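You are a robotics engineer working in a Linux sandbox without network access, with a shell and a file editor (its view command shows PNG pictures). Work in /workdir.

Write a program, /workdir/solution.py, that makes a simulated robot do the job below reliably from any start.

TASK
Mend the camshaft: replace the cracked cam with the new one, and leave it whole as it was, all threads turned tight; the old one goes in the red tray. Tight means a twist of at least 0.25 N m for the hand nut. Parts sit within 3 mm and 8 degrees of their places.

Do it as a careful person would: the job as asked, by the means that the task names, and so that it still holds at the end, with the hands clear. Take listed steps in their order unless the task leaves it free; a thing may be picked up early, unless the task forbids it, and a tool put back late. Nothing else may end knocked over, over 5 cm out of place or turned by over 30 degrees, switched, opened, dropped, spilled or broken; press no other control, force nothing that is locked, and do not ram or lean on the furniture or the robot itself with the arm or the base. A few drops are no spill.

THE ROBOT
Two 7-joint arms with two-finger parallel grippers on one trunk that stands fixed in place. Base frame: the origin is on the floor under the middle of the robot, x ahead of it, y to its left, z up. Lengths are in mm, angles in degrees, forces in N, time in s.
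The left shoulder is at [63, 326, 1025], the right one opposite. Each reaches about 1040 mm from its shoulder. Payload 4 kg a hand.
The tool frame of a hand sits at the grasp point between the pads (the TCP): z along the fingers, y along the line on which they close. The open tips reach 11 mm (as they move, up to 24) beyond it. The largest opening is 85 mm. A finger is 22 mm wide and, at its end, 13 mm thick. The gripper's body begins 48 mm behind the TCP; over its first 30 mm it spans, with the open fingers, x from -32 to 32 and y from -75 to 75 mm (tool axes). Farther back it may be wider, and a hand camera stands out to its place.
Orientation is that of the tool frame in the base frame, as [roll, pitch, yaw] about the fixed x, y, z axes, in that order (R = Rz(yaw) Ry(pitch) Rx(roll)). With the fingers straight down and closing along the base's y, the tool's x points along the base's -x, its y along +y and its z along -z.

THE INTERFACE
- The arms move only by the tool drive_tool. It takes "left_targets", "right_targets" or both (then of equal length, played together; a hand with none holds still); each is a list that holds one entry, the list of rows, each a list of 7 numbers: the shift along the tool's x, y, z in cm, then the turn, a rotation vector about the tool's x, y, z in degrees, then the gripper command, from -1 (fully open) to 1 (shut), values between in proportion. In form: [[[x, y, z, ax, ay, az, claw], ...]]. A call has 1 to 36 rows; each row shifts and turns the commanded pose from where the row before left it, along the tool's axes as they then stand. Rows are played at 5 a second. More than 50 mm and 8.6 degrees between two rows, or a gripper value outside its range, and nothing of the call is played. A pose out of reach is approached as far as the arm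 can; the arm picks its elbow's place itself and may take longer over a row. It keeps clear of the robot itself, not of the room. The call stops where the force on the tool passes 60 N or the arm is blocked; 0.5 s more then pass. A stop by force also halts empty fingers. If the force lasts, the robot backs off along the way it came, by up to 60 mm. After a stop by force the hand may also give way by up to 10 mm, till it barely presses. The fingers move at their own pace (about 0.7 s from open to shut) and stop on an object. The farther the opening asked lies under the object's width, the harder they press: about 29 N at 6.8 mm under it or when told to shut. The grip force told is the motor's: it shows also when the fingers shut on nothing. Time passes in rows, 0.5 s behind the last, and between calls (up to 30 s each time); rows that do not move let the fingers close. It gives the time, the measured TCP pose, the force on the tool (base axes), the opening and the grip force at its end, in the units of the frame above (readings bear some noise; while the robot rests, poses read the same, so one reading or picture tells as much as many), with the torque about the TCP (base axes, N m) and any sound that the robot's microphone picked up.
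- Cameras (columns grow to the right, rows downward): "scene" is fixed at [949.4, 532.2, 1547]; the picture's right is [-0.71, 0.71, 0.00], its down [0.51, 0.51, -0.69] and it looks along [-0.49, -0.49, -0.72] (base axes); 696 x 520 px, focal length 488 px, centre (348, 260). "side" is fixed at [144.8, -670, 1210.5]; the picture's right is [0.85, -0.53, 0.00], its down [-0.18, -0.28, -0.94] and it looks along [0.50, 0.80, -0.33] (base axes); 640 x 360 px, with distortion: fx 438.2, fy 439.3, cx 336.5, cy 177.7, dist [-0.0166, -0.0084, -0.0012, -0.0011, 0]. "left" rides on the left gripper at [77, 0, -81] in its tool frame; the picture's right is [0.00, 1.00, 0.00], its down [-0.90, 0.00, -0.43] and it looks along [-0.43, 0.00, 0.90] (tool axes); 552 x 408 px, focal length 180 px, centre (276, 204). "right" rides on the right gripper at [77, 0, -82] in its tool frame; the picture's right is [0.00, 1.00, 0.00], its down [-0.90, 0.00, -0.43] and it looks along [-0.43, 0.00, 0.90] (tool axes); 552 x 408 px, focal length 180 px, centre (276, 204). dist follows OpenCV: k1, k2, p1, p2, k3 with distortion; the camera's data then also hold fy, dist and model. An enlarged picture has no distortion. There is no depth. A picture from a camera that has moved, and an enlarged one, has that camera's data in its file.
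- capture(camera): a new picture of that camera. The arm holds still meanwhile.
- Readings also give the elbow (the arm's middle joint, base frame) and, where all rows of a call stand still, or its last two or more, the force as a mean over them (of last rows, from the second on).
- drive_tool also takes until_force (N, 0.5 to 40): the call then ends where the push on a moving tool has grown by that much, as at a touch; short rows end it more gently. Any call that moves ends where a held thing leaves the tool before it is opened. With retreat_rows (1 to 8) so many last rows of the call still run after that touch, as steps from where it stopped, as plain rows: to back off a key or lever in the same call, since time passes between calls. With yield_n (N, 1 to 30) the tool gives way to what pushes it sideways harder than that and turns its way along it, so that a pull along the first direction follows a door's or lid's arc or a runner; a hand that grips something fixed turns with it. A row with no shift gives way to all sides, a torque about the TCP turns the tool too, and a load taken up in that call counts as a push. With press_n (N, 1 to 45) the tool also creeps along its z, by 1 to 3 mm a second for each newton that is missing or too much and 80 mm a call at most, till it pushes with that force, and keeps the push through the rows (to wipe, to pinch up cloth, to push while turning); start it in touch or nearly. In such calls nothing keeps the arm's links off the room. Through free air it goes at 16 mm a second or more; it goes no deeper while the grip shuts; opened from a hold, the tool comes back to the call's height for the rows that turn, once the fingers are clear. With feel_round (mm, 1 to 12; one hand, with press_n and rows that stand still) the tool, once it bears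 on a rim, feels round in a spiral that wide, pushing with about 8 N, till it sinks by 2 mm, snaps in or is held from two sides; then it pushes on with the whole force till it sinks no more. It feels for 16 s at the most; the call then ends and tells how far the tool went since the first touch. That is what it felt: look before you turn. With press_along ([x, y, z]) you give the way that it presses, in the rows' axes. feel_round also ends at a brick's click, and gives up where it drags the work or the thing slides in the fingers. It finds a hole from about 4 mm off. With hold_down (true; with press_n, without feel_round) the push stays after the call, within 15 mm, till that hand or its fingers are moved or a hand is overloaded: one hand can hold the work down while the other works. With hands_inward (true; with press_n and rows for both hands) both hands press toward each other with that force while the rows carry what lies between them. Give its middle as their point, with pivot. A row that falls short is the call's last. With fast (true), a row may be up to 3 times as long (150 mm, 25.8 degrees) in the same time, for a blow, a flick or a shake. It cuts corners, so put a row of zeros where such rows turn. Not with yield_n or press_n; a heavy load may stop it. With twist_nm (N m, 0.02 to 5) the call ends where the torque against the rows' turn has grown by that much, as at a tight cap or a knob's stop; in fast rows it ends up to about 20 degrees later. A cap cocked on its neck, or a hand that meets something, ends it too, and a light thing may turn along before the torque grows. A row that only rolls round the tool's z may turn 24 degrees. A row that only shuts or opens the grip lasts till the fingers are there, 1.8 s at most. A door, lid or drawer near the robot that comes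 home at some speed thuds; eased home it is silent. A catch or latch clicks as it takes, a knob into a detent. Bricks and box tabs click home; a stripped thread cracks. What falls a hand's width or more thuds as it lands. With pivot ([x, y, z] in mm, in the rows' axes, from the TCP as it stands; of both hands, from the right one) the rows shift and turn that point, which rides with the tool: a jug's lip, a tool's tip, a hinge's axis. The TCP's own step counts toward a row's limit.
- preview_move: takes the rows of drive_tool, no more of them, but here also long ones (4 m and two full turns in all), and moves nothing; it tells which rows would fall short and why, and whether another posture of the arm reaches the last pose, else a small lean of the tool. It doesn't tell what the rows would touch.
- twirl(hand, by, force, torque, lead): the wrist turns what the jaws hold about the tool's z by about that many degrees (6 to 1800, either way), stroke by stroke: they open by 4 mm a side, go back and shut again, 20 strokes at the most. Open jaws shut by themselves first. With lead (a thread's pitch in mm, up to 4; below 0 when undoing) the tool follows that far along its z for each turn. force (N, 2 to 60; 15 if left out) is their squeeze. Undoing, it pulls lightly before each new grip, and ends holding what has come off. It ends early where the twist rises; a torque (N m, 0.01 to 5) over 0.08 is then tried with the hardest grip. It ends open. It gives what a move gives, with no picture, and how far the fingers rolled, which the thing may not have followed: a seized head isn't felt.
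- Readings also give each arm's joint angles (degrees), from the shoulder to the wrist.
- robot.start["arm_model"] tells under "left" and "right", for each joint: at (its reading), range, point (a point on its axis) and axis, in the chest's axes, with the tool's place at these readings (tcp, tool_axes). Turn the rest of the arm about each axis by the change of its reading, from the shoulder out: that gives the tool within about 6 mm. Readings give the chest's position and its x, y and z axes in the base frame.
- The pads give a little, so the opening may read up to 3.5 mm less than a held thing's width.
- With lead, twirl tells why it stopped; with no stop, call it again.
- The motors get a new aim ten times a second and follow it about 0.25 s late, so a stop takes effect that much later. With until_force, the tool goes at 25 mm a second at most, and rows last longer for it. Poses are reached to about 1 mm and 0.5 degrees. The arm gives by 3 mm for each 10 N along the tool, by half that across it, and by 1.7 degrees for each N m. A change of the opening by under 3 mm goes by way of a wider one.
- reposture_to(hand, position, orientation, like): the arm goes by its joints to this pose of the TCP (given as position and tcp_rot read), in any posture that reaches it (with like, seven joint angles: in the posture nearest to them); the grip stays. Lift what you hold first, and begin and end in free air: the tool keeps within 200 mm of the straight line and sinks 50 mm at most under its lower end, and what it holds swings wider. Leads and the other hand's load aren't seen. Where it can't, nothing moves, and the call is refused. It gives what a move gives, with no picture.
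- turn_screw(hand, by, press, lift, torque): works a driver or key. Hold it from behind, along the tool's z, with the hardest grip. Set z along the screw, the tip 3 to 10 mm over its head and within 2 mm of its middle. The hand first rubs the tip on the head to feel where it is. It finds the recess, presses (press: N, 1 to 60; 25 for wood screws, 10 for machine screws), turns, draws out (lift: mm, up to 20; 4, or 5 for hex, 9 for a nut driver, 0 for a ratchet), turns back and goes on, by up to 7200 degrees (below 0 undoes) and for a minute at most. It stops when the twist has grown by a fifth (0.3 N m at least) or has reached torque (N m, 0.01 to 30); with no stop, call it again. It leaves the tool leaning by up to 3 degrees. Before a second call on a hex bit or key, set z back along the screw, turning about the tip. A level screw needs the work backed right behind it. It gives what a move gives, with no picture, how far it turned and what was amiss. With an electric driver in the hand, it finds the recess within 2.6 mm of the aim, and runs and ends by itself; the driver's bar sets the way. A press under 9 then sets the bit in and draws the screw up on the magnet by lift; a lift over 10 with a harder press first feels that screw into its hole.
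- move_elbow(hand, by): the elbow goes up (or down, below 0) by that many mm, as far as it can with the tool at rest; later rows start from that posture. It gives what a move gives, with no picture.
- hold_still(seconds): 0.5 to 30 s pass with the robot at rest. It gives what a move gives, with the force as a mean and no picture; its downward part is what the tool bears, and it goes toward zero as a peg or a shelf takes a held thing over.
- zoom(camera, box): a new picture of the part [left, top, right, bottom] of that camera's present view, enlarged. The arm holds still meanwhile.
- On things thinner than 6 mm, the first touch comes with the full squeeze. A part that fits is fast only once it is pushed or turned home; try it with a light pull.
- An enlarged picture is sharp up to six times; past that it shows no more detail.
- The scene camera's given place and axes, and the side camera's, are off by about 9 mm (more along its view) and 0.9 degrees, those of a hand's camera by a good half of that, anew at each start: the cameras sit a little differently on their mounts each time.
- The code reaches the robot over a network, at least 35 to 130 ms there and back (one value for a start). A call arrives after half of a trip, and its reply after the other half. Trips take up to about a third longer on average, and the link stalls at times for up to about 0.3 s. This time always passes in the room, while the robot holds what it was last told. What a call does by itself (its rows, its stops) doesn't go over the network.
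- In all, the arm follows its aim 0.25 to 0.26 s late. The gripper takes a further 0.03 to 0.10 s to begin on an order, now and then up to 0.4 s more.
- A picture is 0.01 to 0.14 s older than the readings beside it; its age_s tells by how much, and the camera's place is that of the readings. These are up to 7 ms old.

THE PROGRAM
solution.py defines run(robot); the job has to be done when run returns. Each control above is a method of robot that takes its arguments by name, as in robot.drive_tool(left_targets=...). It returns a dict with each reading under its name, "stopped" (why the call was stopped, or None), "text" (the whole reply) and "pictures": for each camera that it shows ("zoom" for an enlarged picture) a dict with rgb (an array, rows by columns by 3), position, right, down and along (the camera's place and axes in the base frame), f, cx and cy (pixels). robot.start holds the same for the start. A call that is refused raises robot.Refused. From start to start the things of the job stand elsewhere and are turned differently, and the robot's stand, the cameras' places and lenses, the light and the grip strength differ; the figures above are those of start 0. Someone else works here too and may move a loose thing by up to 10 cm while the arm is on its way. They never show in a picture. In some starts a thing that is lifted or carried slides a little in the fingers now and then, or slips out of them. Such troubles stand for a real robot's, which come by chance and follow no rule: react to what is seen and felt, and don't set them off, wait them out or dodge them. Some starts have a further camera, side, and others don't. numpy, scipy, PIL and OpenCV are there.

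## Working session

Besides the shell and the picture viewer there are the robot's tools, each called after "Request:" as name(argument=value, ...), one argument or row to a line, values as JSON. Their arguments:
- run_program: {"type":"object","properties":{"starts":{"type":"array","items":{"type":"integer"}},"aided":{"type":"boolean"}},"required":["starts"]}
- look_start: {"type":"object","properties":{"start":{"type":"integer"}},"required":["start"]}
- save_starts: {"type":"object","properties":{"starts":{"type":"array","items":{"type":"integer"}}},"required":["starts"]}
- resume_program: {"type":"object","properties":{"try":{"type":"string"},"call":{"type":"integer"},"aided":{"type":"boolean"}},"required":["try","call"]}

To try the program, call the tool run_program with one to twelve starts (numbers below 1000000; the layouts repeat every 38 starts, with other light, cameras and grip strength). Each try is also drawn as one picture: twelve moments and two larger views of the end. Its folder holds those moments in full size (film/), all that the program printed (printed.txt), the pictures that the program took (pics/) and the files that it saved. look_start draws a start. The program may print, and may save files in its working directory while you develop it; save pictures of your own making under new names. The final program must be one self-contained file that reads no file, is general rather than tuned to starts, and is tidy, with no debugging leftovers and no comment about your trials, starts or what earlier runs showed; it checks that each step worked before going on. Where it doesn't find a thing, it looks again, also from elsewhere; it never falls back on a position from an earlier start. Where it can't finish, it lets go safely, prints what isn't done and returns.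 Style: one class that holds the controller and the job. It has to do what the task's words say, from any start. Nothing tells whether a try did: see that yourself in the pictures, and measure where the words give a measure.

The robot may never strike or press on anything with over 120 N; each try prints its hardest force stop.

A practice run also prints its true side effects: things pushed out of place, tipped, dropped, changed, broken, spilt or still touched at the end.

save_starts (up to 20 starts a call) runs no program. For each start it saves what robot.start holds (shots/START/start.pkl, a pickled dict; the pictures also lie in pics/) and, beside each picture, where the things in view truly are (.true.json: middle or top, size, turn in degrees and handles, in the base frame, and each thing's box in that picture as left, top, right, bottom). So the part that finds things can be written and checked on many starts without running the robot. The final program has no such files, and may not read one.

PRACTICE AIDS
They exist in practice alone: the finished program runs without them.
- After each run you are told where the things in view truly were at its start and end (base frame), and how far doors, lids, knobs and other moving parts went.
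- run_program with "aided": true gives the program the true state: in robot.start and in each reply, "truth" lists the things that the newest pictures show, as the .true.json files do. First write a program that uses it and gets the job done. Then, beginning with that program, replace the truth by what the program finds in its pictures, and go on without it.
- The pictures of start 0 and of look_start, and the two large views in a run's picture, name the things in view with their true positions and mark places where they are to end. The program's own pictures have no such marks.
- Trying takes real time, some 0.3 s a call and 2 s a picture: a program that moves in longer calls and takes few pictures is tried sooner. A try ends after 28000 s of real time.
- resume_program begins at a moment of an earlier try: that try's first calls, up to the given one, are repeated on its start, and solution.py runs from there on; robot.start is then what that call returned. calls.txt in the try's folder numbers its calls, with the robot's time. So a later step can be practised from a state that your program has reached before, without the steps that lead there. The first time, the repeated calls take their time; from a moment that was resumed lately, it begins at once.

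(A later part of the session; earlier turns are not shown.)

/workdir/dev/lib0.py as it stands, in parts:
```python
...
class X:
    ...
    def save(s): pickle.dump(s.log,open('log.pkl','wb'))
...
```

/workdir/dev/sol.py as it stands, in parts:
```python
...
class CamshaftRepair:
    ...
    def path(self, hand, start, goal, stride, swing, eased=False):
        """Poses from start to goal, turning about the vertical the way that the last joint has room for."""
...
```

```bash
cd /workdir && sed -n 1200,1566p solution.py
```

```text
        for cost, end, tool, span in sorted(grasps, key=lambda grasp: grasp[0]):
            if cost < min([way[0] + 1.0 for way in ways] + [np.inf]):
                ways += [(cost + self.stretch(h, f, tool), h, f, end, tool, span) for h in HANDS for f in (False, True)]
        return [way[1:] for way in sorted(ways, key=lambda way: way[0]) if way[0] < np.inf]

    def retaking(self, part, pose):
        """Cost of taking a part that lies so with a slanting grasp, from which it can be stood up."""
        grasps = [(self.awkwardness(part, tool, span), tool)
                  for _, _, tool, span in self.holds(dict(part, pose=pose), (55, 65))
                  if tool[1][2, 2] < -0.7 and abs(tool[1][2, 1]) < 0.14]
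        return min((cost + self.stretch(h, f, tool) for cost, tool in grasps if cost < np.inf
                    for h in HANDS for f in (False, True)), default=np.inf)

    def berths(self, part, hand, hold, span):
        """Ways to set down a part that sits so in this hand, best first, as (flipped wrist, pose).

        It is stood up if the hand can do that, else laid on its side where it can be taken again.
        """
        axis = hold[1][:, 2]
        tilt = np.degrees(np.arctan2(axis[0], -axis[2]))
        if abs(axis[1]) > 0.7:
            tilt = 0.0
        elif not -45 < tilt < 74:
            tilt = wrap(tilt + 70, 180) + 20
        ways = []
        for (cost, spot), off in itertools.product(self.spots(part)[:20], (0, 30, -30, 70, -70, 110, -110, 150, -150)):
            goal = resting(part, attitude(self.outward(hand, spot) + off, tilt) @ hold[1], spot)
            tool, bound = compose(raised(goal, 4.0), invert(hold)), min([way[0] + 1.0 for way in ways] + [np.inf])
            cost += self.awkwardness(part, tool, span)
            if cost < bound:
                costs = [cost + self.stretch(hand, f, tool) + 3 * (f != self.flipped(hand)) for f in (False, True)]
                again = self.retaking(part, goal) if min(costs) < bound and abs(goal[1][2, 2]) < 0.7 else 0.0
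                ways += [(c + again, f, goal) for c, f in zip(costs, (False, True)) if c < bound]
        return [way[1:] for way in sorted(ways, key=lambda way: way[0]) if way[0] < np.inf]

    # ------------------------------------------------------------------ handling a part

    def carried(self):
        return compose(self.aim[self.hand], self.hold)

    def carrying(self, pose):
        """Tool pose that puts the held part at a pose."""
        return compose(pose, invert(self.hold))

    def regard(self):
        """See how the held part sits in the fingers. Returns False where it cannot be made out."""
        part, tool = self.held, self.pose(self.hand)
        guess = compose(tool, self.hold)
        pose, quality = self.fit_held(self.look(middle_of(part, guess), 105), part, guess, tool)
        if quality > 0.33:
            self.hold = compose(invert(tool), pose)
        return quality > 0.33

    def ease(self):
        """Give way to what pushes on the hand."""
        hand = self.hand
        for _ in range(3):
            self.call('hold_still', seconds=0.5)
            push = self.force(hand)
            if np.linalg.norm(push) < 3.0:
                break
            self.move((self.aim[hand][0] + np.clip(0.2 * push, -1.5, 1.5), self.aim[hand][1]))

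    def slide(self, foot):
        """Slide the held part along the shaft to that height, firmer where it rubs. Returns whether it got there."""
        for force in range(6, 19, 3):
            self.move(raised(self.aim[self.hand], foot - self.carried()[0][2]), stride=4.0, touch=force)
            if abs(foot - self.carried()[0][2]) < 2.5:
                return True
            self.ease()
        return False

    def bear_down(self, foot):
        """Lower the held part gently till it rests. Returns how far above the expected height that is."""
        touched = self.move(raised(self.aim[self.hand], foot - 9 - self.carried()[0][2]), stride=3.0, touch=4)
        return self.carried()[0][2] - foot if touched else -np.inf

    def feel_round(self):
        """Feel round with the held part, where it bears on the end of the shaft, till it sinks."""
        hand = self.hand
        self.ease()
        reply = self.call('drive_tool', **{hand + '_targets': [[[0.0] * 6 + [self.claw[hand]]] * 3]},
                          press_n=8, press_along=(-self.aim[hand][1][2]).tolist(), feel_round=4)
        self.aim[hand] = self.pose(hand)
        self.check_hold(str(reply['stopped']))

    def sinks_to(self, foot):
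        """Slide the held part down the shaft. Returns whether it comes to rest at about that height."""
        return (self.carried()[0][2] < foot + 3 or self.slide(foot + 3)) and abs(self.bear_down(foot)) < 5

    def let_go(self):
        """Open the fingers and rise clear of the part."""
        part, pose, self.held = self.held, self.carried(), None
        self.fingers(self.gape)
        self.rise(part, pose)

    def over(self, part, pose, tool):
        """The tool pose raised till the finger tips are clear of a part, and of the shaft if it sits on that."""
        tall = max(part['height'] * abs(pose[1][2, 2]), part['width'] * np.hypot(*pose[1][2, :2]))
        clear = max(middle_of(part, pose)[2] + tall / 2, self.table + STUD_TOP * self.on_axis(pose[0])) + 25
        return raised(tool, max(clear - tool[0][2] - tip_reach(part['width']) * tool[1][2, 2], 0))

    def rise(self, part, pose):
        if self.move(self.over(part, pose, self.aim[self.hand]), stride=5.0, touch=15):
            raise RuntimeError('the hand caught on something on its way up')

    def pick(self, part, tool, span):
        """Take hold of a part and lift it clear. Returns False where it no longer lies as it did."""
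        pose, origin = self.place_of(part), part['where']
        self.span, self.gape = span, span + (NARROW if origin == 'astray' else WIDE)
        part['tried'].append(tool[1])
        self.fingers(self.gape)
        self.travel(self.over(part, pose, tool))
        if origin != 'shaft':
            self.note(part, *self.sight(part, pose))
            change = compose(part['pose'], invert(pose))
            pose, tool = part['pose'], compose(change, tool)
            if (part['where'] != origin or np.linalg.norm(rotvec(change[1])) > 40
                    or (origin == 'astray' and self.awkwardness(part, raised(tool, 2.0), span) == np.inf)):
                return False
            self.move(self.over(part, pose, tool))
        blocked = self.move(tool, stride=4.0, touch=7) and self.aim[self.hand][0][2] > tool[0][2] + 3.5
        if not blocked and origin == 'shaft' and part is self.nut:
            self.undo(tool)
            pose = raised(pose, THREAD + 4)
        if blocked or abs(self.fingers(span - 12) - span) > 3.5:
            part.update(where=None, pose=pose)
            self.fingers(self.gape)
            self.rise(part, pose)
            raise RuntimeError(f"the fingers did not get hold of the {part['name']}")
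        self.held, self.hold = part, compose(invert(self.pose(self.hand)), pose)
        part['where'] = 'hand'
        if self.on_axis(pose[0]):
            self.ease()
        self.lift()
        return True

    def lift(self):
        """Raise the held part off the shaft, or off the table and out from under the cams."""
        hand, foot = self.hand, self.carried()[0]
        if self.on_axis(foot):
            if not self.slide(max(self.table + STUD_TOP + 14, foot[2])):
                name = self.held['name']
                self.release()
                raise RuntimeError(f'the {name} sticks on the shaft')
        elif foot[2] < self.table + 40:
            outward = middle_of(self.held, self.carried()) - self.base
            away = 85 - np.linalg.norm(outward[:2])
            if away > 0:
                self.move(raised(self.aim[hand], 5.0), stride=2.5, touch=8)
                position, rotation = self.aim[hand]
                for share in (1.0, 0.7, 0.4):
                    clear = (position + share * away * heading(bearing(outward)), rotation)
                    if self.in_reach(hand, [clear, raised(clear, 25.0)]):
                        self.move(clear, stride=4.0, touch=8)
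                        break
            self.move(raised(self.aim[hand], 25.0), stride=10.0)
        if self.held is self.nut:
            self.unwind(hand)

    def check_tray(self):
        """Make sure that the tray is still under the hand."""
        before, self.tray = self.tray, self.spot_tray([self.look(self.tray[0], 600)])
        if (self.tray is None or np.linalg.norm(self.tray[0] - before[0]) > 12
                or abs(wrap(bearing(self.tray[1][:, 0]) - bearing(before[1][:, 0]), 180)) > 12):
            raise RuntimeError('the tray is no longer where it was')

    def lay(self, goal, where):
        """Set the held part down on the table or in the tray."""
        part = self.held
        above = raised(goal, TRAY_RIM + 12 if where == 'tray' else 25)
        self.travel(self.carrying(above))
        if where == 'tray':
            self.check_tray()
        tolerance = 7 if self.regard() else 20
        self.move(self.carrying(above))
        if abs(self.bear_down(goal[0][2])) > tolerance:
            self.room[np.linalg.norm(self.cells - goal[0], axis=-1) < 50] = 0
            raise RuntimeError(f"the {part['name']} did not come to rest where it should")
        part.update(where=where, pose=goal, tried=[] if goal[1][2, 2] > 0.7 else part['tried'])
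        self.let_go()
        self.note(part, *self.sight(part, goal))

    def mount_on(self, yaw):
        """Slide the held part down the shaft to its seat; the nut is screwed down."""
        part = self.held
        seat = (self.seat_of(part)[0], turn(UP, self.nose if part['keyed'] else yaw))
        above = raised(seat, self.headroom(seat[0]))
        rest = seat[0][2] + THREAD * (part is self.nut)
        self.travel(self.carrying(above))
        for _ in range(3):
            if not self.regard():
                raise RuntimeError(f"the {part['name']} cannot be made out in the fingers")
            self.move(self.carrying(above))
            seated = self.sinks_to(rest)
            if not seated and self.carried()[0][2] > max(rest, self.table + SHAFT[1][0] - 4):
                self.feel_round()
                seated = self.sinks_to(rest)
            if seated:
                part.update(where='shaft', tried=[])
                return self.tighten() if part is self.nut else self.let_go()
            self.lift()
        raise RuntimeError(f"the {part['name']} does not go down to its seat")

    # ------------------------------------------------------------------ the hand nut

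    def twirl(self, by, torque):
        """Turn the nut between the fingers; returns the angle rolled and why it stopped."""
        hand = self.hand
        reply = self.call('twirl', hand=hand, by=by, force=30, torque=torque, lead=np.sign(by) * PITCH)
        self.aim[hand] = self.pose(hand)
        self.claw[hand] = float(1 - 2 * self.now[hand + '_opening'] / 85)
        return reply['fingers rolled'], str(reply['stopped'] or '')

    def undo(self, tool):
        """Unscrew the nut till it is free in the fingers. One that is loose or binds is turned in a little first."""
        breakaway, inward, turned = 2.2 * TORQUE if self.tight else 1.5 * TORQUE, not self.tight, 0.0
        self.tight = False
        for _ in range(9):
            by, torque = (360, TORQUE / 2) if inward else (-720, breakaway if turned < 180 else TORQUE)
            rolled, why = self.twirl(by, torque)
            if 'come off' in why:
                return
            turned, inward = turned - rolled, bool(why) and not inward
            self.fingers(self.gape)
            self.unwind(self.hand)
            self.move(raised(tool, np.clip(turned / 360 * PITCH, 0, THREAD)))
        self.nut.update(where=None, pose=self.seat_of(self.nut))
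        raise RuntimeError('the hand nut does not come off')

    def tighten(self):
        """Screw the nut down from the top of its thread, till it takes the full torque at the bottom."""
        nut, hand, self.held = self.nut, self.hand, None
        self.fingers(self.gape)
        tool, travel = self.grasp(nut, self.seat_of(nut)[0], (0, 0.0), facing(self.aim[hand][1])), 0.0
        for _ in range(6):
            self.move(raised(tool, max(THREAD - travel, 0)))
            rolled, why = self.twirl(720, TORQUE)
            travel += rolled / 360 * PITCH
            self.fingers(self.gape)
            self.unwind(hand)
            if 'torque asked' in why:
                self.tight = travel > 0.75 * THREAD
                break
        self.rise(nut, self.seat_of(nut))
        if not self.tight:
            raise RuntimeError('the hand nut did not come tight on its seat')

    # ------------------------------------------------------------------ the job

    def transfer(self, part, where):
        """Take a part to the table, the tray or the shaft; where one grasp cannot do that, a step toward it."""
        start = self.place_of(part)
        for hand, flipped, style, azimuth, kind, goal, there in itertools.islice(self.plans(part, where), 7):
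            take, put = self.grasp(part, start[0], style, azimuth), self.grasp(part, goal[0], style, there)
            high = max(tool[0][2] + self.headroom(pose[0]) for tool, pose in ((take, start), (put, goal)))
            over = [raised(tool, high - tool[0][2]) for tool in (take, put)]
            if self.engage(hand, flipped, [over[0], take, *over, put]):
                if part['where'] == kind == 'table':
                    part['shun'].append((hand, start[0]))
                if not self.pick(part, take, part['width']):
                    return None
                return self.mount_on(bearing(goal[1][:, 0])) if kind == 'shaft' else self.lay(goal, kind)
            part['shun'] += [(hand, start[0]), (hand, goal[0])]
        if part['where'] == 'table':
            part['where'] = 'astray'
        raise RuntimeError(f"neither hand can take the {part['name']} to the {where}")

    def rescue(self, part):
        """Pick up a part that lies awkwardly or, where no grasp is free, a neighbour that hems it in."""
        gaps = [(np.linalg.norm(middle_of(p, p['pose']) - middle_of(part, part['pose'])), p)
                for p in self.parts if p['where'] in ('table', 'astray')]
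        for gap, target in sorted(gaps, key=lambda entry: entry[0]):
            for hand, flipped, pose, tool, span in self.rescues(target)[:6] if gap < 80 else ():
                if (self.berths(target, hand, compose(invert(tool), pose), span)
                        and self.engage(hand, flipped, [self.over(target, pose, tool), tool])):
                    target.update(where='astray', pose=pose)
                    return self.pick(target, tool, span)
                target['tried'].append(tool[1])
        part['where'] = None
        raise RuntimeError(f"neither hand can get at the {part['name']}")

    def set_aside(self):
        """Put the held part down on a free place, if possible without swinging the arm into another posture."""
        part = self.held
        self.lift()
        self.regard()
        berths = self.berths(part, self.hand, self.hold, self.span)[:6]
        for reaches in (self.ready, functools.partial(self.engage, self.hand)):
            for flipped, goal in berths:
                if reaches(flipped, [self.carrying(raised(goal, 25)), self.carrying(goal)]):
                    return self.lay(goal, 'table')
        self.release()
        raise RuntimeError(f"there is no place in reach for the {part['name']}")

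    def release(self):
        """Lower the held part onto whatever lies under it, and let go."""
        if self.held:
            self.bear_down(self.table)
            self.held.update(where=None, pose=self.carried())
            self.let_go()

    def next_move(self):
        """The next part to handle and where it goes, or None when the job is done."""
        if self.cracked['where'] != 'tray':
            for part in (self.nut, self.bush, self.cam, self.spacer):
                if part['where'] == 'shaft':
                    return part, 'table'
            return self.cracked, 'tray'
        for part in (self.spare, self.spacer, self.cam, self.bush, self.nut):
            if part['where'] != 'shaft':
                return part, 'shaft'
        return None if self.tight else (self.nut, 'table')

    def step(self):
        """Do the next thing that the state of the work calls for."""
        lost, astray = ([part for part in self.parts if part['where'] == state] for state in (None, 'astray'))
        if self.inland is None:
            return self.survey()
        self.map_borders()
        if self.held:
            self.set_aside()
        elif lost:
            self.search(lost[0])
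        elif self.tray is None:
            self.find_tray()
        elif astray and self.on_axis(astray[0]['pose'][0]):
            self.transfer(astray[0], 'table')
        elif astray:
            self.rescue(astray[0])
        else:
            self.transfer(*self.next_move())

    def attempt(self, action, *arguments):
        """Run one action; returns whether it went through."""
        try:
            action(*arguments)
        except (RuntimeError, ValueError, self.robot.Refused) as trouble:
            print(f'Setback: {trouble}')
            return False
        return True

    def report(self):
        if self.cracked['where'] != 'tray':
            print('Not done: the cracked cam is not in the tray.')
        for part in self.parts:
            if part is not self.cracked and part['where'] != 'shaft':
                print(f"Not done: the {part['name']} is not on the shaft.")
        if not self.tight:
            print('Not done: the hand nut is not tight.')
        if not self.next_move():
            print('Done: the new cam is in, the hand nut is tight and the cracked cam lies in the tray.')

    def run(self):
        """Work till the job is done or setbacks pile up, then let go and take the hands clear."""
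        setbacks = []
        while self.next_move() and len(setbacks) < 90 and sum(setbacks) < 16 and sum(setbacks[-5:]) < 5:
            setbacks.append(not self.attempt(self.step))
        self.attempt(self.release)
        if self.base is not None:
            for hand in HANDS:
                self.attempt(self.withdraw, hand)
        self.report()


def run(robot):
    CamshaftRepair(robot).run()
```

```bash
cd /workdir && cat res.sh build.sh; ls runs | tail -12; ls runs/035* | head -30
```

```text
#!/bin/sh
cd /workdir; ./build.sh; cat dev/resume.py >> solution.py; echo "RESUME=('$1',$2)" >> solution.py
#!/bin/sh
cd /workdir
cat src/a_head.py src/a2_init.py src/b_vision.py src/b2_table.py src/c_survey.py src/d_plan.py src/e_job.py > dev/sol.py
if [ "$1" = final ]; then cp dev/sol.py solution.py; else cat dev/sol.py dev/${1:-dbg}.py > solution.py; fi
python3 -m pyflakes dev/sol.py 2>/dev/null; python3 -c "import ast;ast.parse(open('/workdir/solution.py').read())"; wc -l dev/sol.py
035_start155
035_start156
035_start157
035_start158
035_start159
035_start160
035_start161
035_start162
035_start163
035_start164
035_start165
035_start167
runs/035_start155:
calls.txt
film
film.png
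pics
printed.txt
solution.py

runs/035_start156:
calls.txt
film
film.png
pics
printed.txt
solution.py

runs/035_start157:
calls.txt
film
film.png
pics
printed.txt
solution.py

runs/035_start158:
calls.txt
film
film.png
pics
printed.txt
```

```bash
cd /workdir && cat runs/035_start160/printed.txt; echo; grep -n "" runs/035_start160/calls.txt | cut -c1-170 | sed -n 1,400p | awk 'NR>120' | head -150; ls runs/035_start160/pics | tail -60; cat dev/resume.py; cat dev/dbg.py
```

```text
Setback: the cracked cam slipped out of the fingers
Setback: neither hand can get at the cracked cam
Setback: the cracked cam is nowhere to be seen
Setback: the cracked cam is nowhere to be seen
Setback: the cracked cam is nowhere to be seen
Setback: the cracked cam is nowhere to be seen
Not done: the cracked cam is not in the tray.
Not done: the new cam is not on the shaft.
Not done: the spacer tube is not on the shaft.
Not done: the upper cam is not on the shaft.
Not done: the bearing bush is not on the shaft.
Not done: the hand nut is not on the shaft.
Not done: the hand nut is not tight.

121:121 519.6 s preview_move
122:122 521.0 s drive_tool
123:123 523.7 s drive_tool
124:124 531.5 s drive_tool
125:125 532.5 s drive_tool
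126:126 534.0 s drive_tool
127:127 535.1 s hold_still
128:128 542.9 s drive_tool
129:129 543.9 s drive_tool
130:130 546.2 s drive_tool
131:131 548.0 s drive_tool
132:132 548.4 s preview_move
133:133 550.2 s drive_tool
134:134 550.3 s preview_move
135:135 554.3 s drive_tool
136:136 558.3 s reposture_to
137:137 558.4 s preview_move
138:138 560.4 s drive_tool
139:139 561.8 s drive_tool
140:140 561.9 s zoom
141:141 562.0 s zoom
142:142 592.0 s zoom
143:143 596.1 s zoom
144:144 600.1 s zoom
145:145 604.6 s zoom
146:146 608.5 s zoom
147:147 612.5 s zoom
148:148 616.9 s zoom
149:149 621.4 s zoom
150:150 624.3 s zoom
151:151 627.0 s zoom
152:152 630.5 s preview_move
153:153 632.3 s drive_tool
154:154 633.5 s drive_tool
155:155 633.6 s zoom
156:156 633.7 s zoom
157:157 663.8 s zoom
158:158 668.0 s zoom
159:159 672.2 s zoom
160:160 675.9 s zoom
161:161 678.9 s zoom
162:162 682.2 s zoom
163:163 686.3 s zoom
164:164 690.2 s zoom
165:165 694.7 s zoom
166:166 698.5 s zoom
167:167 702.4 s preview_move
168:168 705.5 s drive_tool
169:169 706.6 s drive_tool
170:170 706.7 s zoom
171:171 706.8 s zoom
172:172 736.9 s zoom
173:173 741.0 s zoom
174:174 744.9 s zoom
175:175 749.0 s zoom
176:176 753.6 s zoom
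177:177 757.5 s zoom
178:178 761.7 s zoom
179:179 765.6 s zoom
180:180 769.2 s zoom
181:181 773.0 s zoom
182:182 776.3 s preview_move
183:183 779.1 s drive_tool
184:184 779.3 s preview_move
185:185 782.1 s drive_tool
186:186 783.3 s drive_tool
187:187 783.4 s zoom
188:188 783.5 s zoom
189:189 811.8 s zoom
190:190 816.3 s zoom
191:191 820.6 s zoom
192:192 824.1 s zoom
193:193 827.6 s zoom
194:194 831.2 s zoom
195:195 835.4 s zoom
196:196 839.2 s zoom
197:197 842.6 s zoom
198:198 846.8 s zoom
199:199 850.7 s preview_move
200:200 852.8 s drive_tool
201:201 854.0 s drive_tool
202:202 854.0 s zoom
203:203 854.1 s zoom
204:204 880.1 s zoom
205:205 884.4 s zoom
206:206 888.9 s zoom
207:207 892.3 s zoom
208:208 895.8 s zoom
209:209 900.2 s zoom
210:210 904.9 s zoom
211:211 908.8 s zoom
212:212 912.4 s zoom
213:213 916.2 s zoom
214:214 919.9 s preview_move
215:215 923.3 s drive_tool
216:216 923.4 s preview_move
217:217 926.9 s drive_tool
218:218 928.0 s drive_tool
219:219 928.1 s zoom
220:220 928.2 s zoom
221:221 956.1 s zoom
222:222 959.6 s zoom
223:223 963.0 s zoom
224:224 967.2 s zoom
225:225 970.8 s zoom
226:226 974.3 s zoom
227:227 978.7 s zoom
228:228 982.2 s zoom
229:229 986.5 s zoom
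230:230 990.5 s zoom
231:231 994.9 s preview_move
232:232 997.7 s drive_tool
233:233 998.9 s drive_tool
234:234 999.0 s zoom
235:235 999.1 s zoom
236:236 1029.2 s zoom
237:237 1033.3 s zoom
238:238 1037.6 s zoom
239:239 1042.2 s zoom
240:240 1046.5 s zoom
241:241 1050.4 s zoom
242:242 1054.2 s zoom
243:243 1057.9 s zoom
244:244 1062.0 s zoom
245:245 1065.8 s zoom
246:246 1070.1 s preview_move
247:247 1071.7 s drive_tool
248:248 1072.9 s drive_tool
249:249 1073.0 s zoom
250:250 1073.1 s zoom
251:251 1103.2 s zoom
252:252 1107.5 s zoom
253:253 1111.9 s zoom
254:254 1116.0 s zoom
255:255 1120.5 s zoom
256:256 1124.7 s zoom
257:257 1128.6 s zoom
258:258 1133.1 s zoom
259:259 1137.0 s zoom
260:260 1141.4 s zoom
261:261 1145.7 s preview_move
262:262 1148.7 s drive_tool
263:263 1149.9 s drive_tool
264:264 1150.0 s zoom
265:265 1150.1 s zoom
266:266 1180.2 s zoom
267:267 1184.4 s zoom
268:268 1188.6 s zoom
269:269 1193.0 s zoom
270:270 1197.3 s zoom
538_zoom.json
538_zoom.png
539_zoom.json
539_zoom.png
540_zoom.json
540_zoom.png
541_zoom.json
541_zoom.png
542_zoom.json
542_zoom.png
543_zoom.json
543_zoom.png
549_zoom.json
549_zoom.png
550_zoom.json
550_zoom.png
551_zoom.json
551_zoom.png
552_zoom.json
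552_zoom.png
553_zoom.json
553_zoom.png
555_zoom.json
555_zoom.png
556_zoom.json
556_zoom.png
557_zoom.json
557_zoom.png
558_zoom.json
558_zoom.png
559_zoom.json
559_zoom.png
560_zoom.json
560_zoom.png
561_zoom.json
561_zoom.png
565_zoom.json
565_zoom.png
566_zoom.json
566_zoom.png
567_zoom.json
567_zoom.png
568_zoom.json
568_zoom.png
569_zoom.json
569_zoom.png
570_zoom.json
570_zoom.png
571_zoom.json
571_zoom.png
572_zoom.json
572_zoom.png
573_zoom.json
573_zoom.png
574_zoom.json
574_zoom.png
575_zoom.json
575_zoom.png
576_zoom.json
576_zoom.png

def run(robot):
    name,n=RESUME
    D=_pk.load(open(f'/workdir/runs/{name}/log.pkl','rb'))
    st=[e[2] for e in D['log'] if e[0]=='state' and e[1]==n][0]
    x=Dev.__new__(Dev); x.__dict__.update(st); x.cells,x.room,x.inland=D['maps']; x.first=D['first']; x.robot=Count(robot); Dev.N=n; x.SET=[]
    for p in x.parts: p.setdefault('leads',[])
    x.now.update({k:v for k,v in robot.start.items() if k!='pictures'}); x.aim={h:x.pose(h) for h in HANDS}
    finish(x)


import pickle as _pk, time as _tm, traceback as _tb
np.set_printoptions(precision=1, suppress=True, linewidth=200)
DROPS=0
class Dev(CamshaftRepair):
    LOG=[]; N=0; TRUTH=None; DROPPED=[]
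    def say(s,*a):
        line=f"[{s.now['time']:.0f} #{s.N}] "+' '.join(str(x) for x in a)
        open('trace.txt','a').write(line+'\n')
    def snap(s):
        s.now.pop('pictures',None)
        return _pk.loads(_pk.dumps({k:v for k,v in s.__dict__.items() if k not in('robot','cells','room','inland','say','first')}))
    def step(s):
        s.LOG.append(('state',s.N,s.snap()))
        try: return super().step()
        except Exception as e:
            s.say('EXC',repr(e), '' if isinstance(e,RuntimeError) else _tb.format_exc()[-600:]); raise
    def attempt(s,f,*a):
        import io,contextlib
        with contextlib.redirect_stdout(io.StringIO()) as o: r=super().attempt(f,*a)
        if not r: s.SET=getattr(s,'SET',[])+[o.getvalue()[9:].strip()[:40]]
        return r
    def call(s,control,**a):
        try: r=super().call(control,**a)
        except s.robot.Refused as e:
            s.say('REFUSED',control,e); raise
        if control=='twirl': s.say(control,a.get('by'),a['hand'],r.get('fingers rolled'),r['stopped'],np.array(r[a['hand']+'_position']),r[a['hand']+'_opening'],r.get('heard',''))
        elif control=='reposture_to': s.say(control,a['hand'],r['stopped'],r[a['hand']+'_joint angles'])
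        elif control=='hold_still': s.say('  still',s.force(s.hand))
        elif r['stopped'] or 'heard' in r['text']: s.say('  stop',str(r['stopped']).replace('the force on the tool changed by as much as was asked','TOUCH').split('; the commanded')[0],np.array(r[s.hand+'_position']),r[s.hand+'_force'],r[s.hand+'_opening'],r.get('heard',''))
        return r
    def look(s,point,size,hand=None):
        z=s.robot.zoom
        class R:
            def zoom(_,**a):
                r=z(**a); Dev.TRUTH=r.get('truth'); return r
        keep,s.robot=s.robot,R()
        try: v=super().look(point,size,hand)
        finally: s.robot=keep
        Dev.VIEW=v; return v
    def calibrate(s,h):
        super().calibrate(h); s.say('cal',h,s.base,round(s.nose,1),s.mount[h],s.tone[h])
    def transfer(s,p,w):
        s.say('== transfer',p['name'],p['where'],'->',w,s.place_of(p)[0]-s.base,round(bearing(s.place_of(p)[1][:,0]))); return super().transfer(p,w)
    def rescue(s,p):
        s.say('== rescue',p['name'],p['pose'][0]-s.base,'axis',p['pose'][1][:,2].round(2).tolist()); return super().rescue(p)
    def engage(s,h,f,g):
        r=super().engage(h,f,g); s.say('engage',h,f,r,*([] if r else [g[min(1,len(g)-1)][0],g[0][1][:,2].round(2).tolist(),s.now[h+'_joint angles'],s.posture(h,g[min(1,len(g)-1)],f)])); return r
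    def pick(s,p,t,w):
        s.say('pick',p['name'],'z',t[1][:,2].round(2).tolist(),'az',round(facing(t[1])),w); r=super().pick(p,t,w); s.say('picked',r,s.now[s.hand+'_opening'],s.now[s.hand+'_finger_force'],s.now[s.hand+'_joint angles']); return r
    def lay(s,g,w):
        s.say('lay',w,g[0]-s.base,round(bearing(g[1][:,0])),round(g[1][2,2],2)); return super().lay(g,w)
    def slide(s,f):
        r=super().slide(f); s.say('slide to',round(f-s.table,1),r,s.carried()[0]-s.base); return r
    def bear_down(s,f):
        r=super().bear_down(f); s.say('bear_down',round(f-s.table,1),'rests at',round(r,1)); return r
    def spot_tray(s,v):
        r=super().spot_tray(v); s.LOG.append(('tray',s.N,v,r)); s.say('tray',r and (r[0]-s.base,round(bearing(r[1][:,0])))); return r
    def fit_held(s,v,p,g,t):
        r=super().fit_held(v,p,g,t); s.LOG.append(('held',s.N,v,p['name'],g,t,r))
        s.say('fit_held',p['name'],'q',round(r[1],2),'shift',r[0][0]-g[0],'rot',rotvec(r[0][1]@g[1].T)); return r
    def sight(s,p,g):
        r=super().sight(p,g); s.LOG.append(('rest',s.N,Dev.VIEW,p['name'],g,(p['where'],Dev.TRUTH),r))
        s.say('sight',p['name'],p['where'],'q',round(r[1],2),r[0][0]-s.base,'shift',r[0][0]-g[0],'axis',r[0][1][:,2].round(2).tolist()); return r
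    def overlook(s,*a):
        r=super().overlook(*a); s.say('overlook',a,len(r)); s.LOG.append(('over',s.N,r,Dev.TRUTH)); return r
    def travel(s,goal):
        if DROPS and s.held:
            rng=s.__dict__.setdefault('rng',np.random.default_rng(int(abs(s.base[0]*1e4))))
            name=s.held['name']; stops=[s.aim[s.hand]]+s.route(goal)
            poses=[p for a,b in zip(stops,stops[1:]) for p in s.path(s.hand,a,b,40.,8.,True)][:34]
            high=[k for k,p in enumerate(poses) if compose(p,s.hold)[0][2]>s.table+45]
            if high and len(Dev.DROPPED)<DROPS and Dev.DROPPED.count(name)<1 and rng.random()<{'spacer tube':0.6,'hand nut':0.3}.get(name,0.15):
                Dev.DROPPED.append(name)
                rows=s.rows(s.hand,poses); k=int(rng.choice(high)); claw=1-2*min(s.span+25,85)/85
                rows=rows[:k+2]+[[0.]*7]
                for r in rows[max(k-1,0):]: r[6]=claw
                s.claw[s.hand]=claw
                s.call('drive_tool',**{s.hand+'_targets':[rows]}); s.aim[s.hand]=s.pose(s.hand)
                s.say('#### DROP',name,s.carried()[0]-s.base); s.check_hold('left the tool')
        return super().travel(goal)
    def feel_round(s):
        super().feel_round(); s.say('feel_round',s.carried()[0]-s.base)

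class Count:
    def __init__(s,r): s.r=r; s.start=r.start; s.Refused=r.Refused
    def __getattr__(s,k):
        f=getattr(s.r,k)
        def g(**a):
            Dev.N+=1; r=f(**a)
            if k=='preview_move' and 'every row is in reach' not in r['text']: open('trace.txt','a').write(f"   #{Dev.N} preview: {r['text'][:400]!r}\n")
            return r
        return g

def finish(x):
    try:
        x.run()
    except Exception: x.say(_tb.format_exc()); print('CRASH',_tb.format_exc()[-150:])
    finally:
        import collections; print(dict(collections.Counter(getattr(x,'SET',[]))))
        _pk.dump(dict(log=Dev.LOG,maps=(x.cells,x.room,x.inland),end=x.snap(),first=x.first),open('log.pkl','wb'))

def run(robot):
    finish(Dev(Count(robot)))
```

View /workdir/runs/035_start160/film.png

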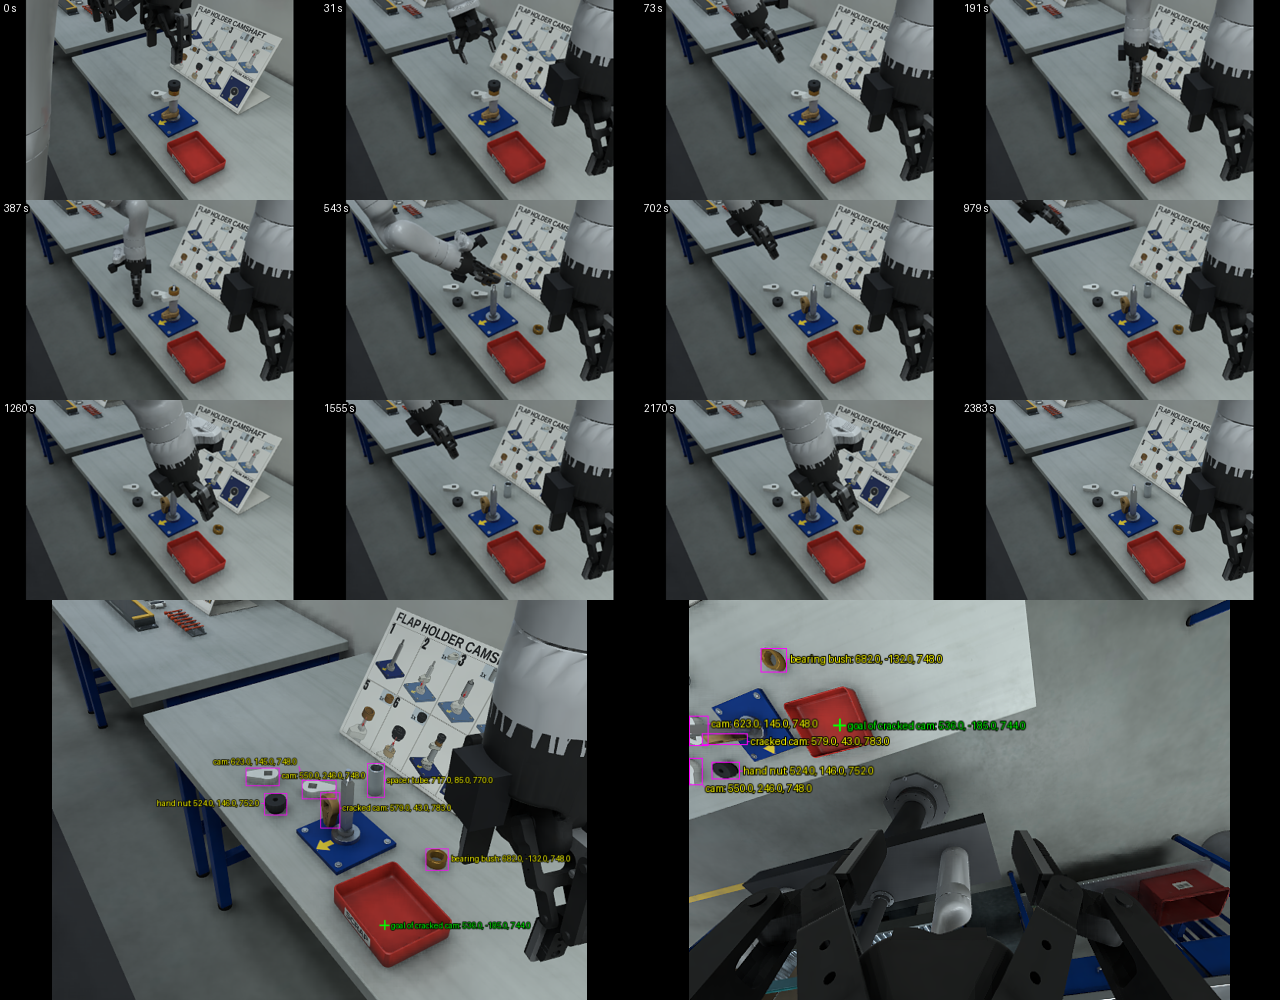

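```bash
cd /workdir && ls runs/035_start160/pics | grep png | awk -F_ '$1>=120 && $1<=200' | tr '\n' ' '; python3 - <<'E'
from PIL import Image
import glob,os
fs=[f for f in sorted(glob.glob('runs/035_start160/pics/*_zoom.png')) if 139<=int(os.path.basename(f)[:3])<=153]
ims=[Image.open(f).convert('RGB') for f in fs]
print([ (os.path.basename(f),i.size) for f,i in zip(fs,ims)])
W,H=400,296
m=Image.new('RGB',(W*4,H*3))
for k,i in enumerate(ims[:12]): m.paste(i.resize((W,H)),((k%4)*W,(k//4)*H))
m.save('dev/m160.png')
E
cat runs/035_start160/pics/140_zoom.json; ls runs/035_start160/film
```

```text
132_zoom.png 137_zoom.png 164_zoom.png 165_zoom.png 166_zoom.png 168_zoom.png 169_zoom.png 170_zoom.png 171_zoom.png 172_zoom.png 173_zoom.png 174_zoom.png 175_zoom.png 177_zoom.png 181_zoom.png 182_zoom.png 183_zoom.png 185_zoom.png 186_zoom.png 187_zoom.png 188_zoom.png 189_zoom.png 190_zoom.png 191_zoom.png 192_zoom.png 193_zoom.png 198_zoom.png 199_zoom.png 200_zoom.png []
00_0s.png
01_31s.png
02_73s.png
03_191s.png
04_387s.png
05_543s.png
06_702s.png
07_979s.png
08_1260s.png
09_1555s.png
10_2170s.png
11_2383s.pngcat: runs/035_start160/pics/140_zoom.json: No such file or directory
```

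View /workdir/dev/m160.png

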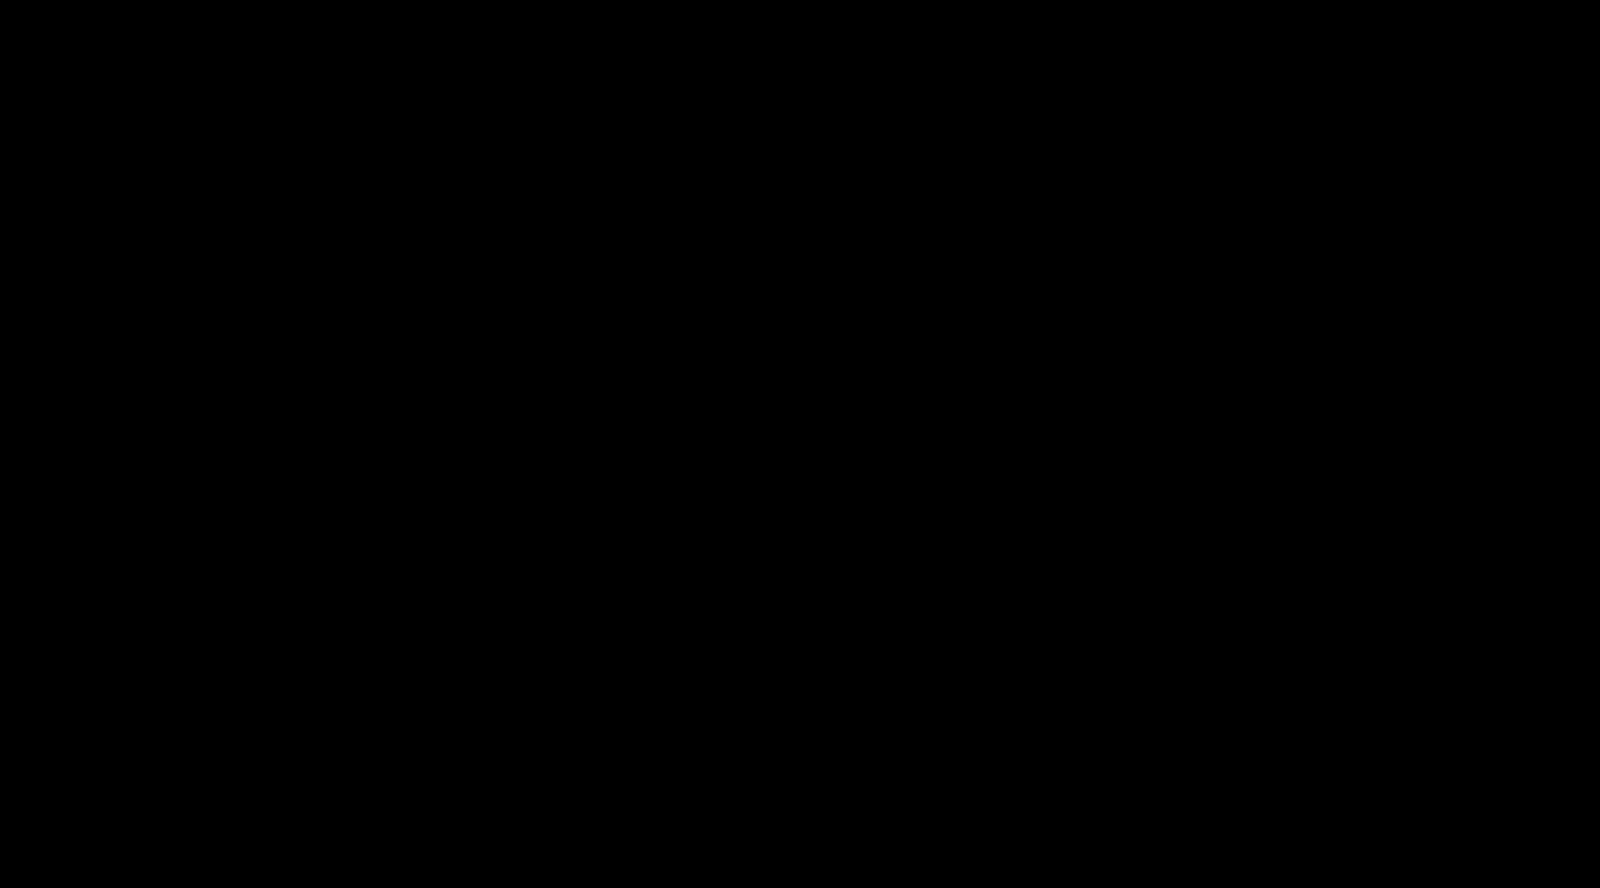

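```bash
cd /workdir && ls runs/035_start160/pics | grep png | head -50 | tr '\n' ' '; python3 - <<'E'
from PIL import Image, ImageDraw
import glob,os
fs=[f for f in sorted(glob.glob('runs/035_start160/pics/*_zoom.png')) if 164<=int(os.path.basename(f)[:3])<=181]
ims=[Image.open(f).convert('RGB') for f in fs]
W,H=400,296
m=Image.new('RGB',(W*4,H*3))
for k,i in enumerate(ims[:12]):
    j=i.resize((W,H)); ImageDraw.Draw(j).text((4,4),os.path.basename(fs[k]),fill='yellow'); m.paste(j,((k%4)*W,(k//4)*H))
m.save('dev/m160.png')
E
cat runs/035_start160/pics/164_zoom.json
```

```text
000_left.png 000_right.png 000_scene.png 000_side.png 009_zoom.png 012_zoom.png 018_zoom.png 021_zoom.png 029_zoom.png 032_zoom.png 038_zoom.png 041_zoom.png 049_zoom.png 050_zoom.png 051_zoom.png 079_zoom.png 084_zoom.png 096_zoom.png 101_zoom.png 111_zoom.png 116_zoom.png 132_zoom.png 137_zoom.png 164_zoom.png 165_zoom.png 166_zoom.png 168_zoom.png 169_zoom.png 170_zoom.png 171_zoom.png 172_zoom.png 173_zoom.png 174_zoom.png 175_zoom.png 177_zoom.png 181_zoom.png 182_zoom.png 183_zoom.png 185_zoom.png 186_zoom.png 187_zoom.png 188_zoom.png 189_zoom.png 190_zoom.png 191_zoom.png 192_zoom.png 193_zoom.png 198_zoom.png 199_zoom.png 200_zoom.png {"position": [478.0, 86.3, 1164.5], "right": [-0.0007, -1.0, -0.0001], "down": [-0.9981, 0.0007, 0.0617], "along": [-0.0617, 0.0001, -0.9981], "f": 323.1, "cx": 116.9, "cy": 331.7, "age_s": 0.042}
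```

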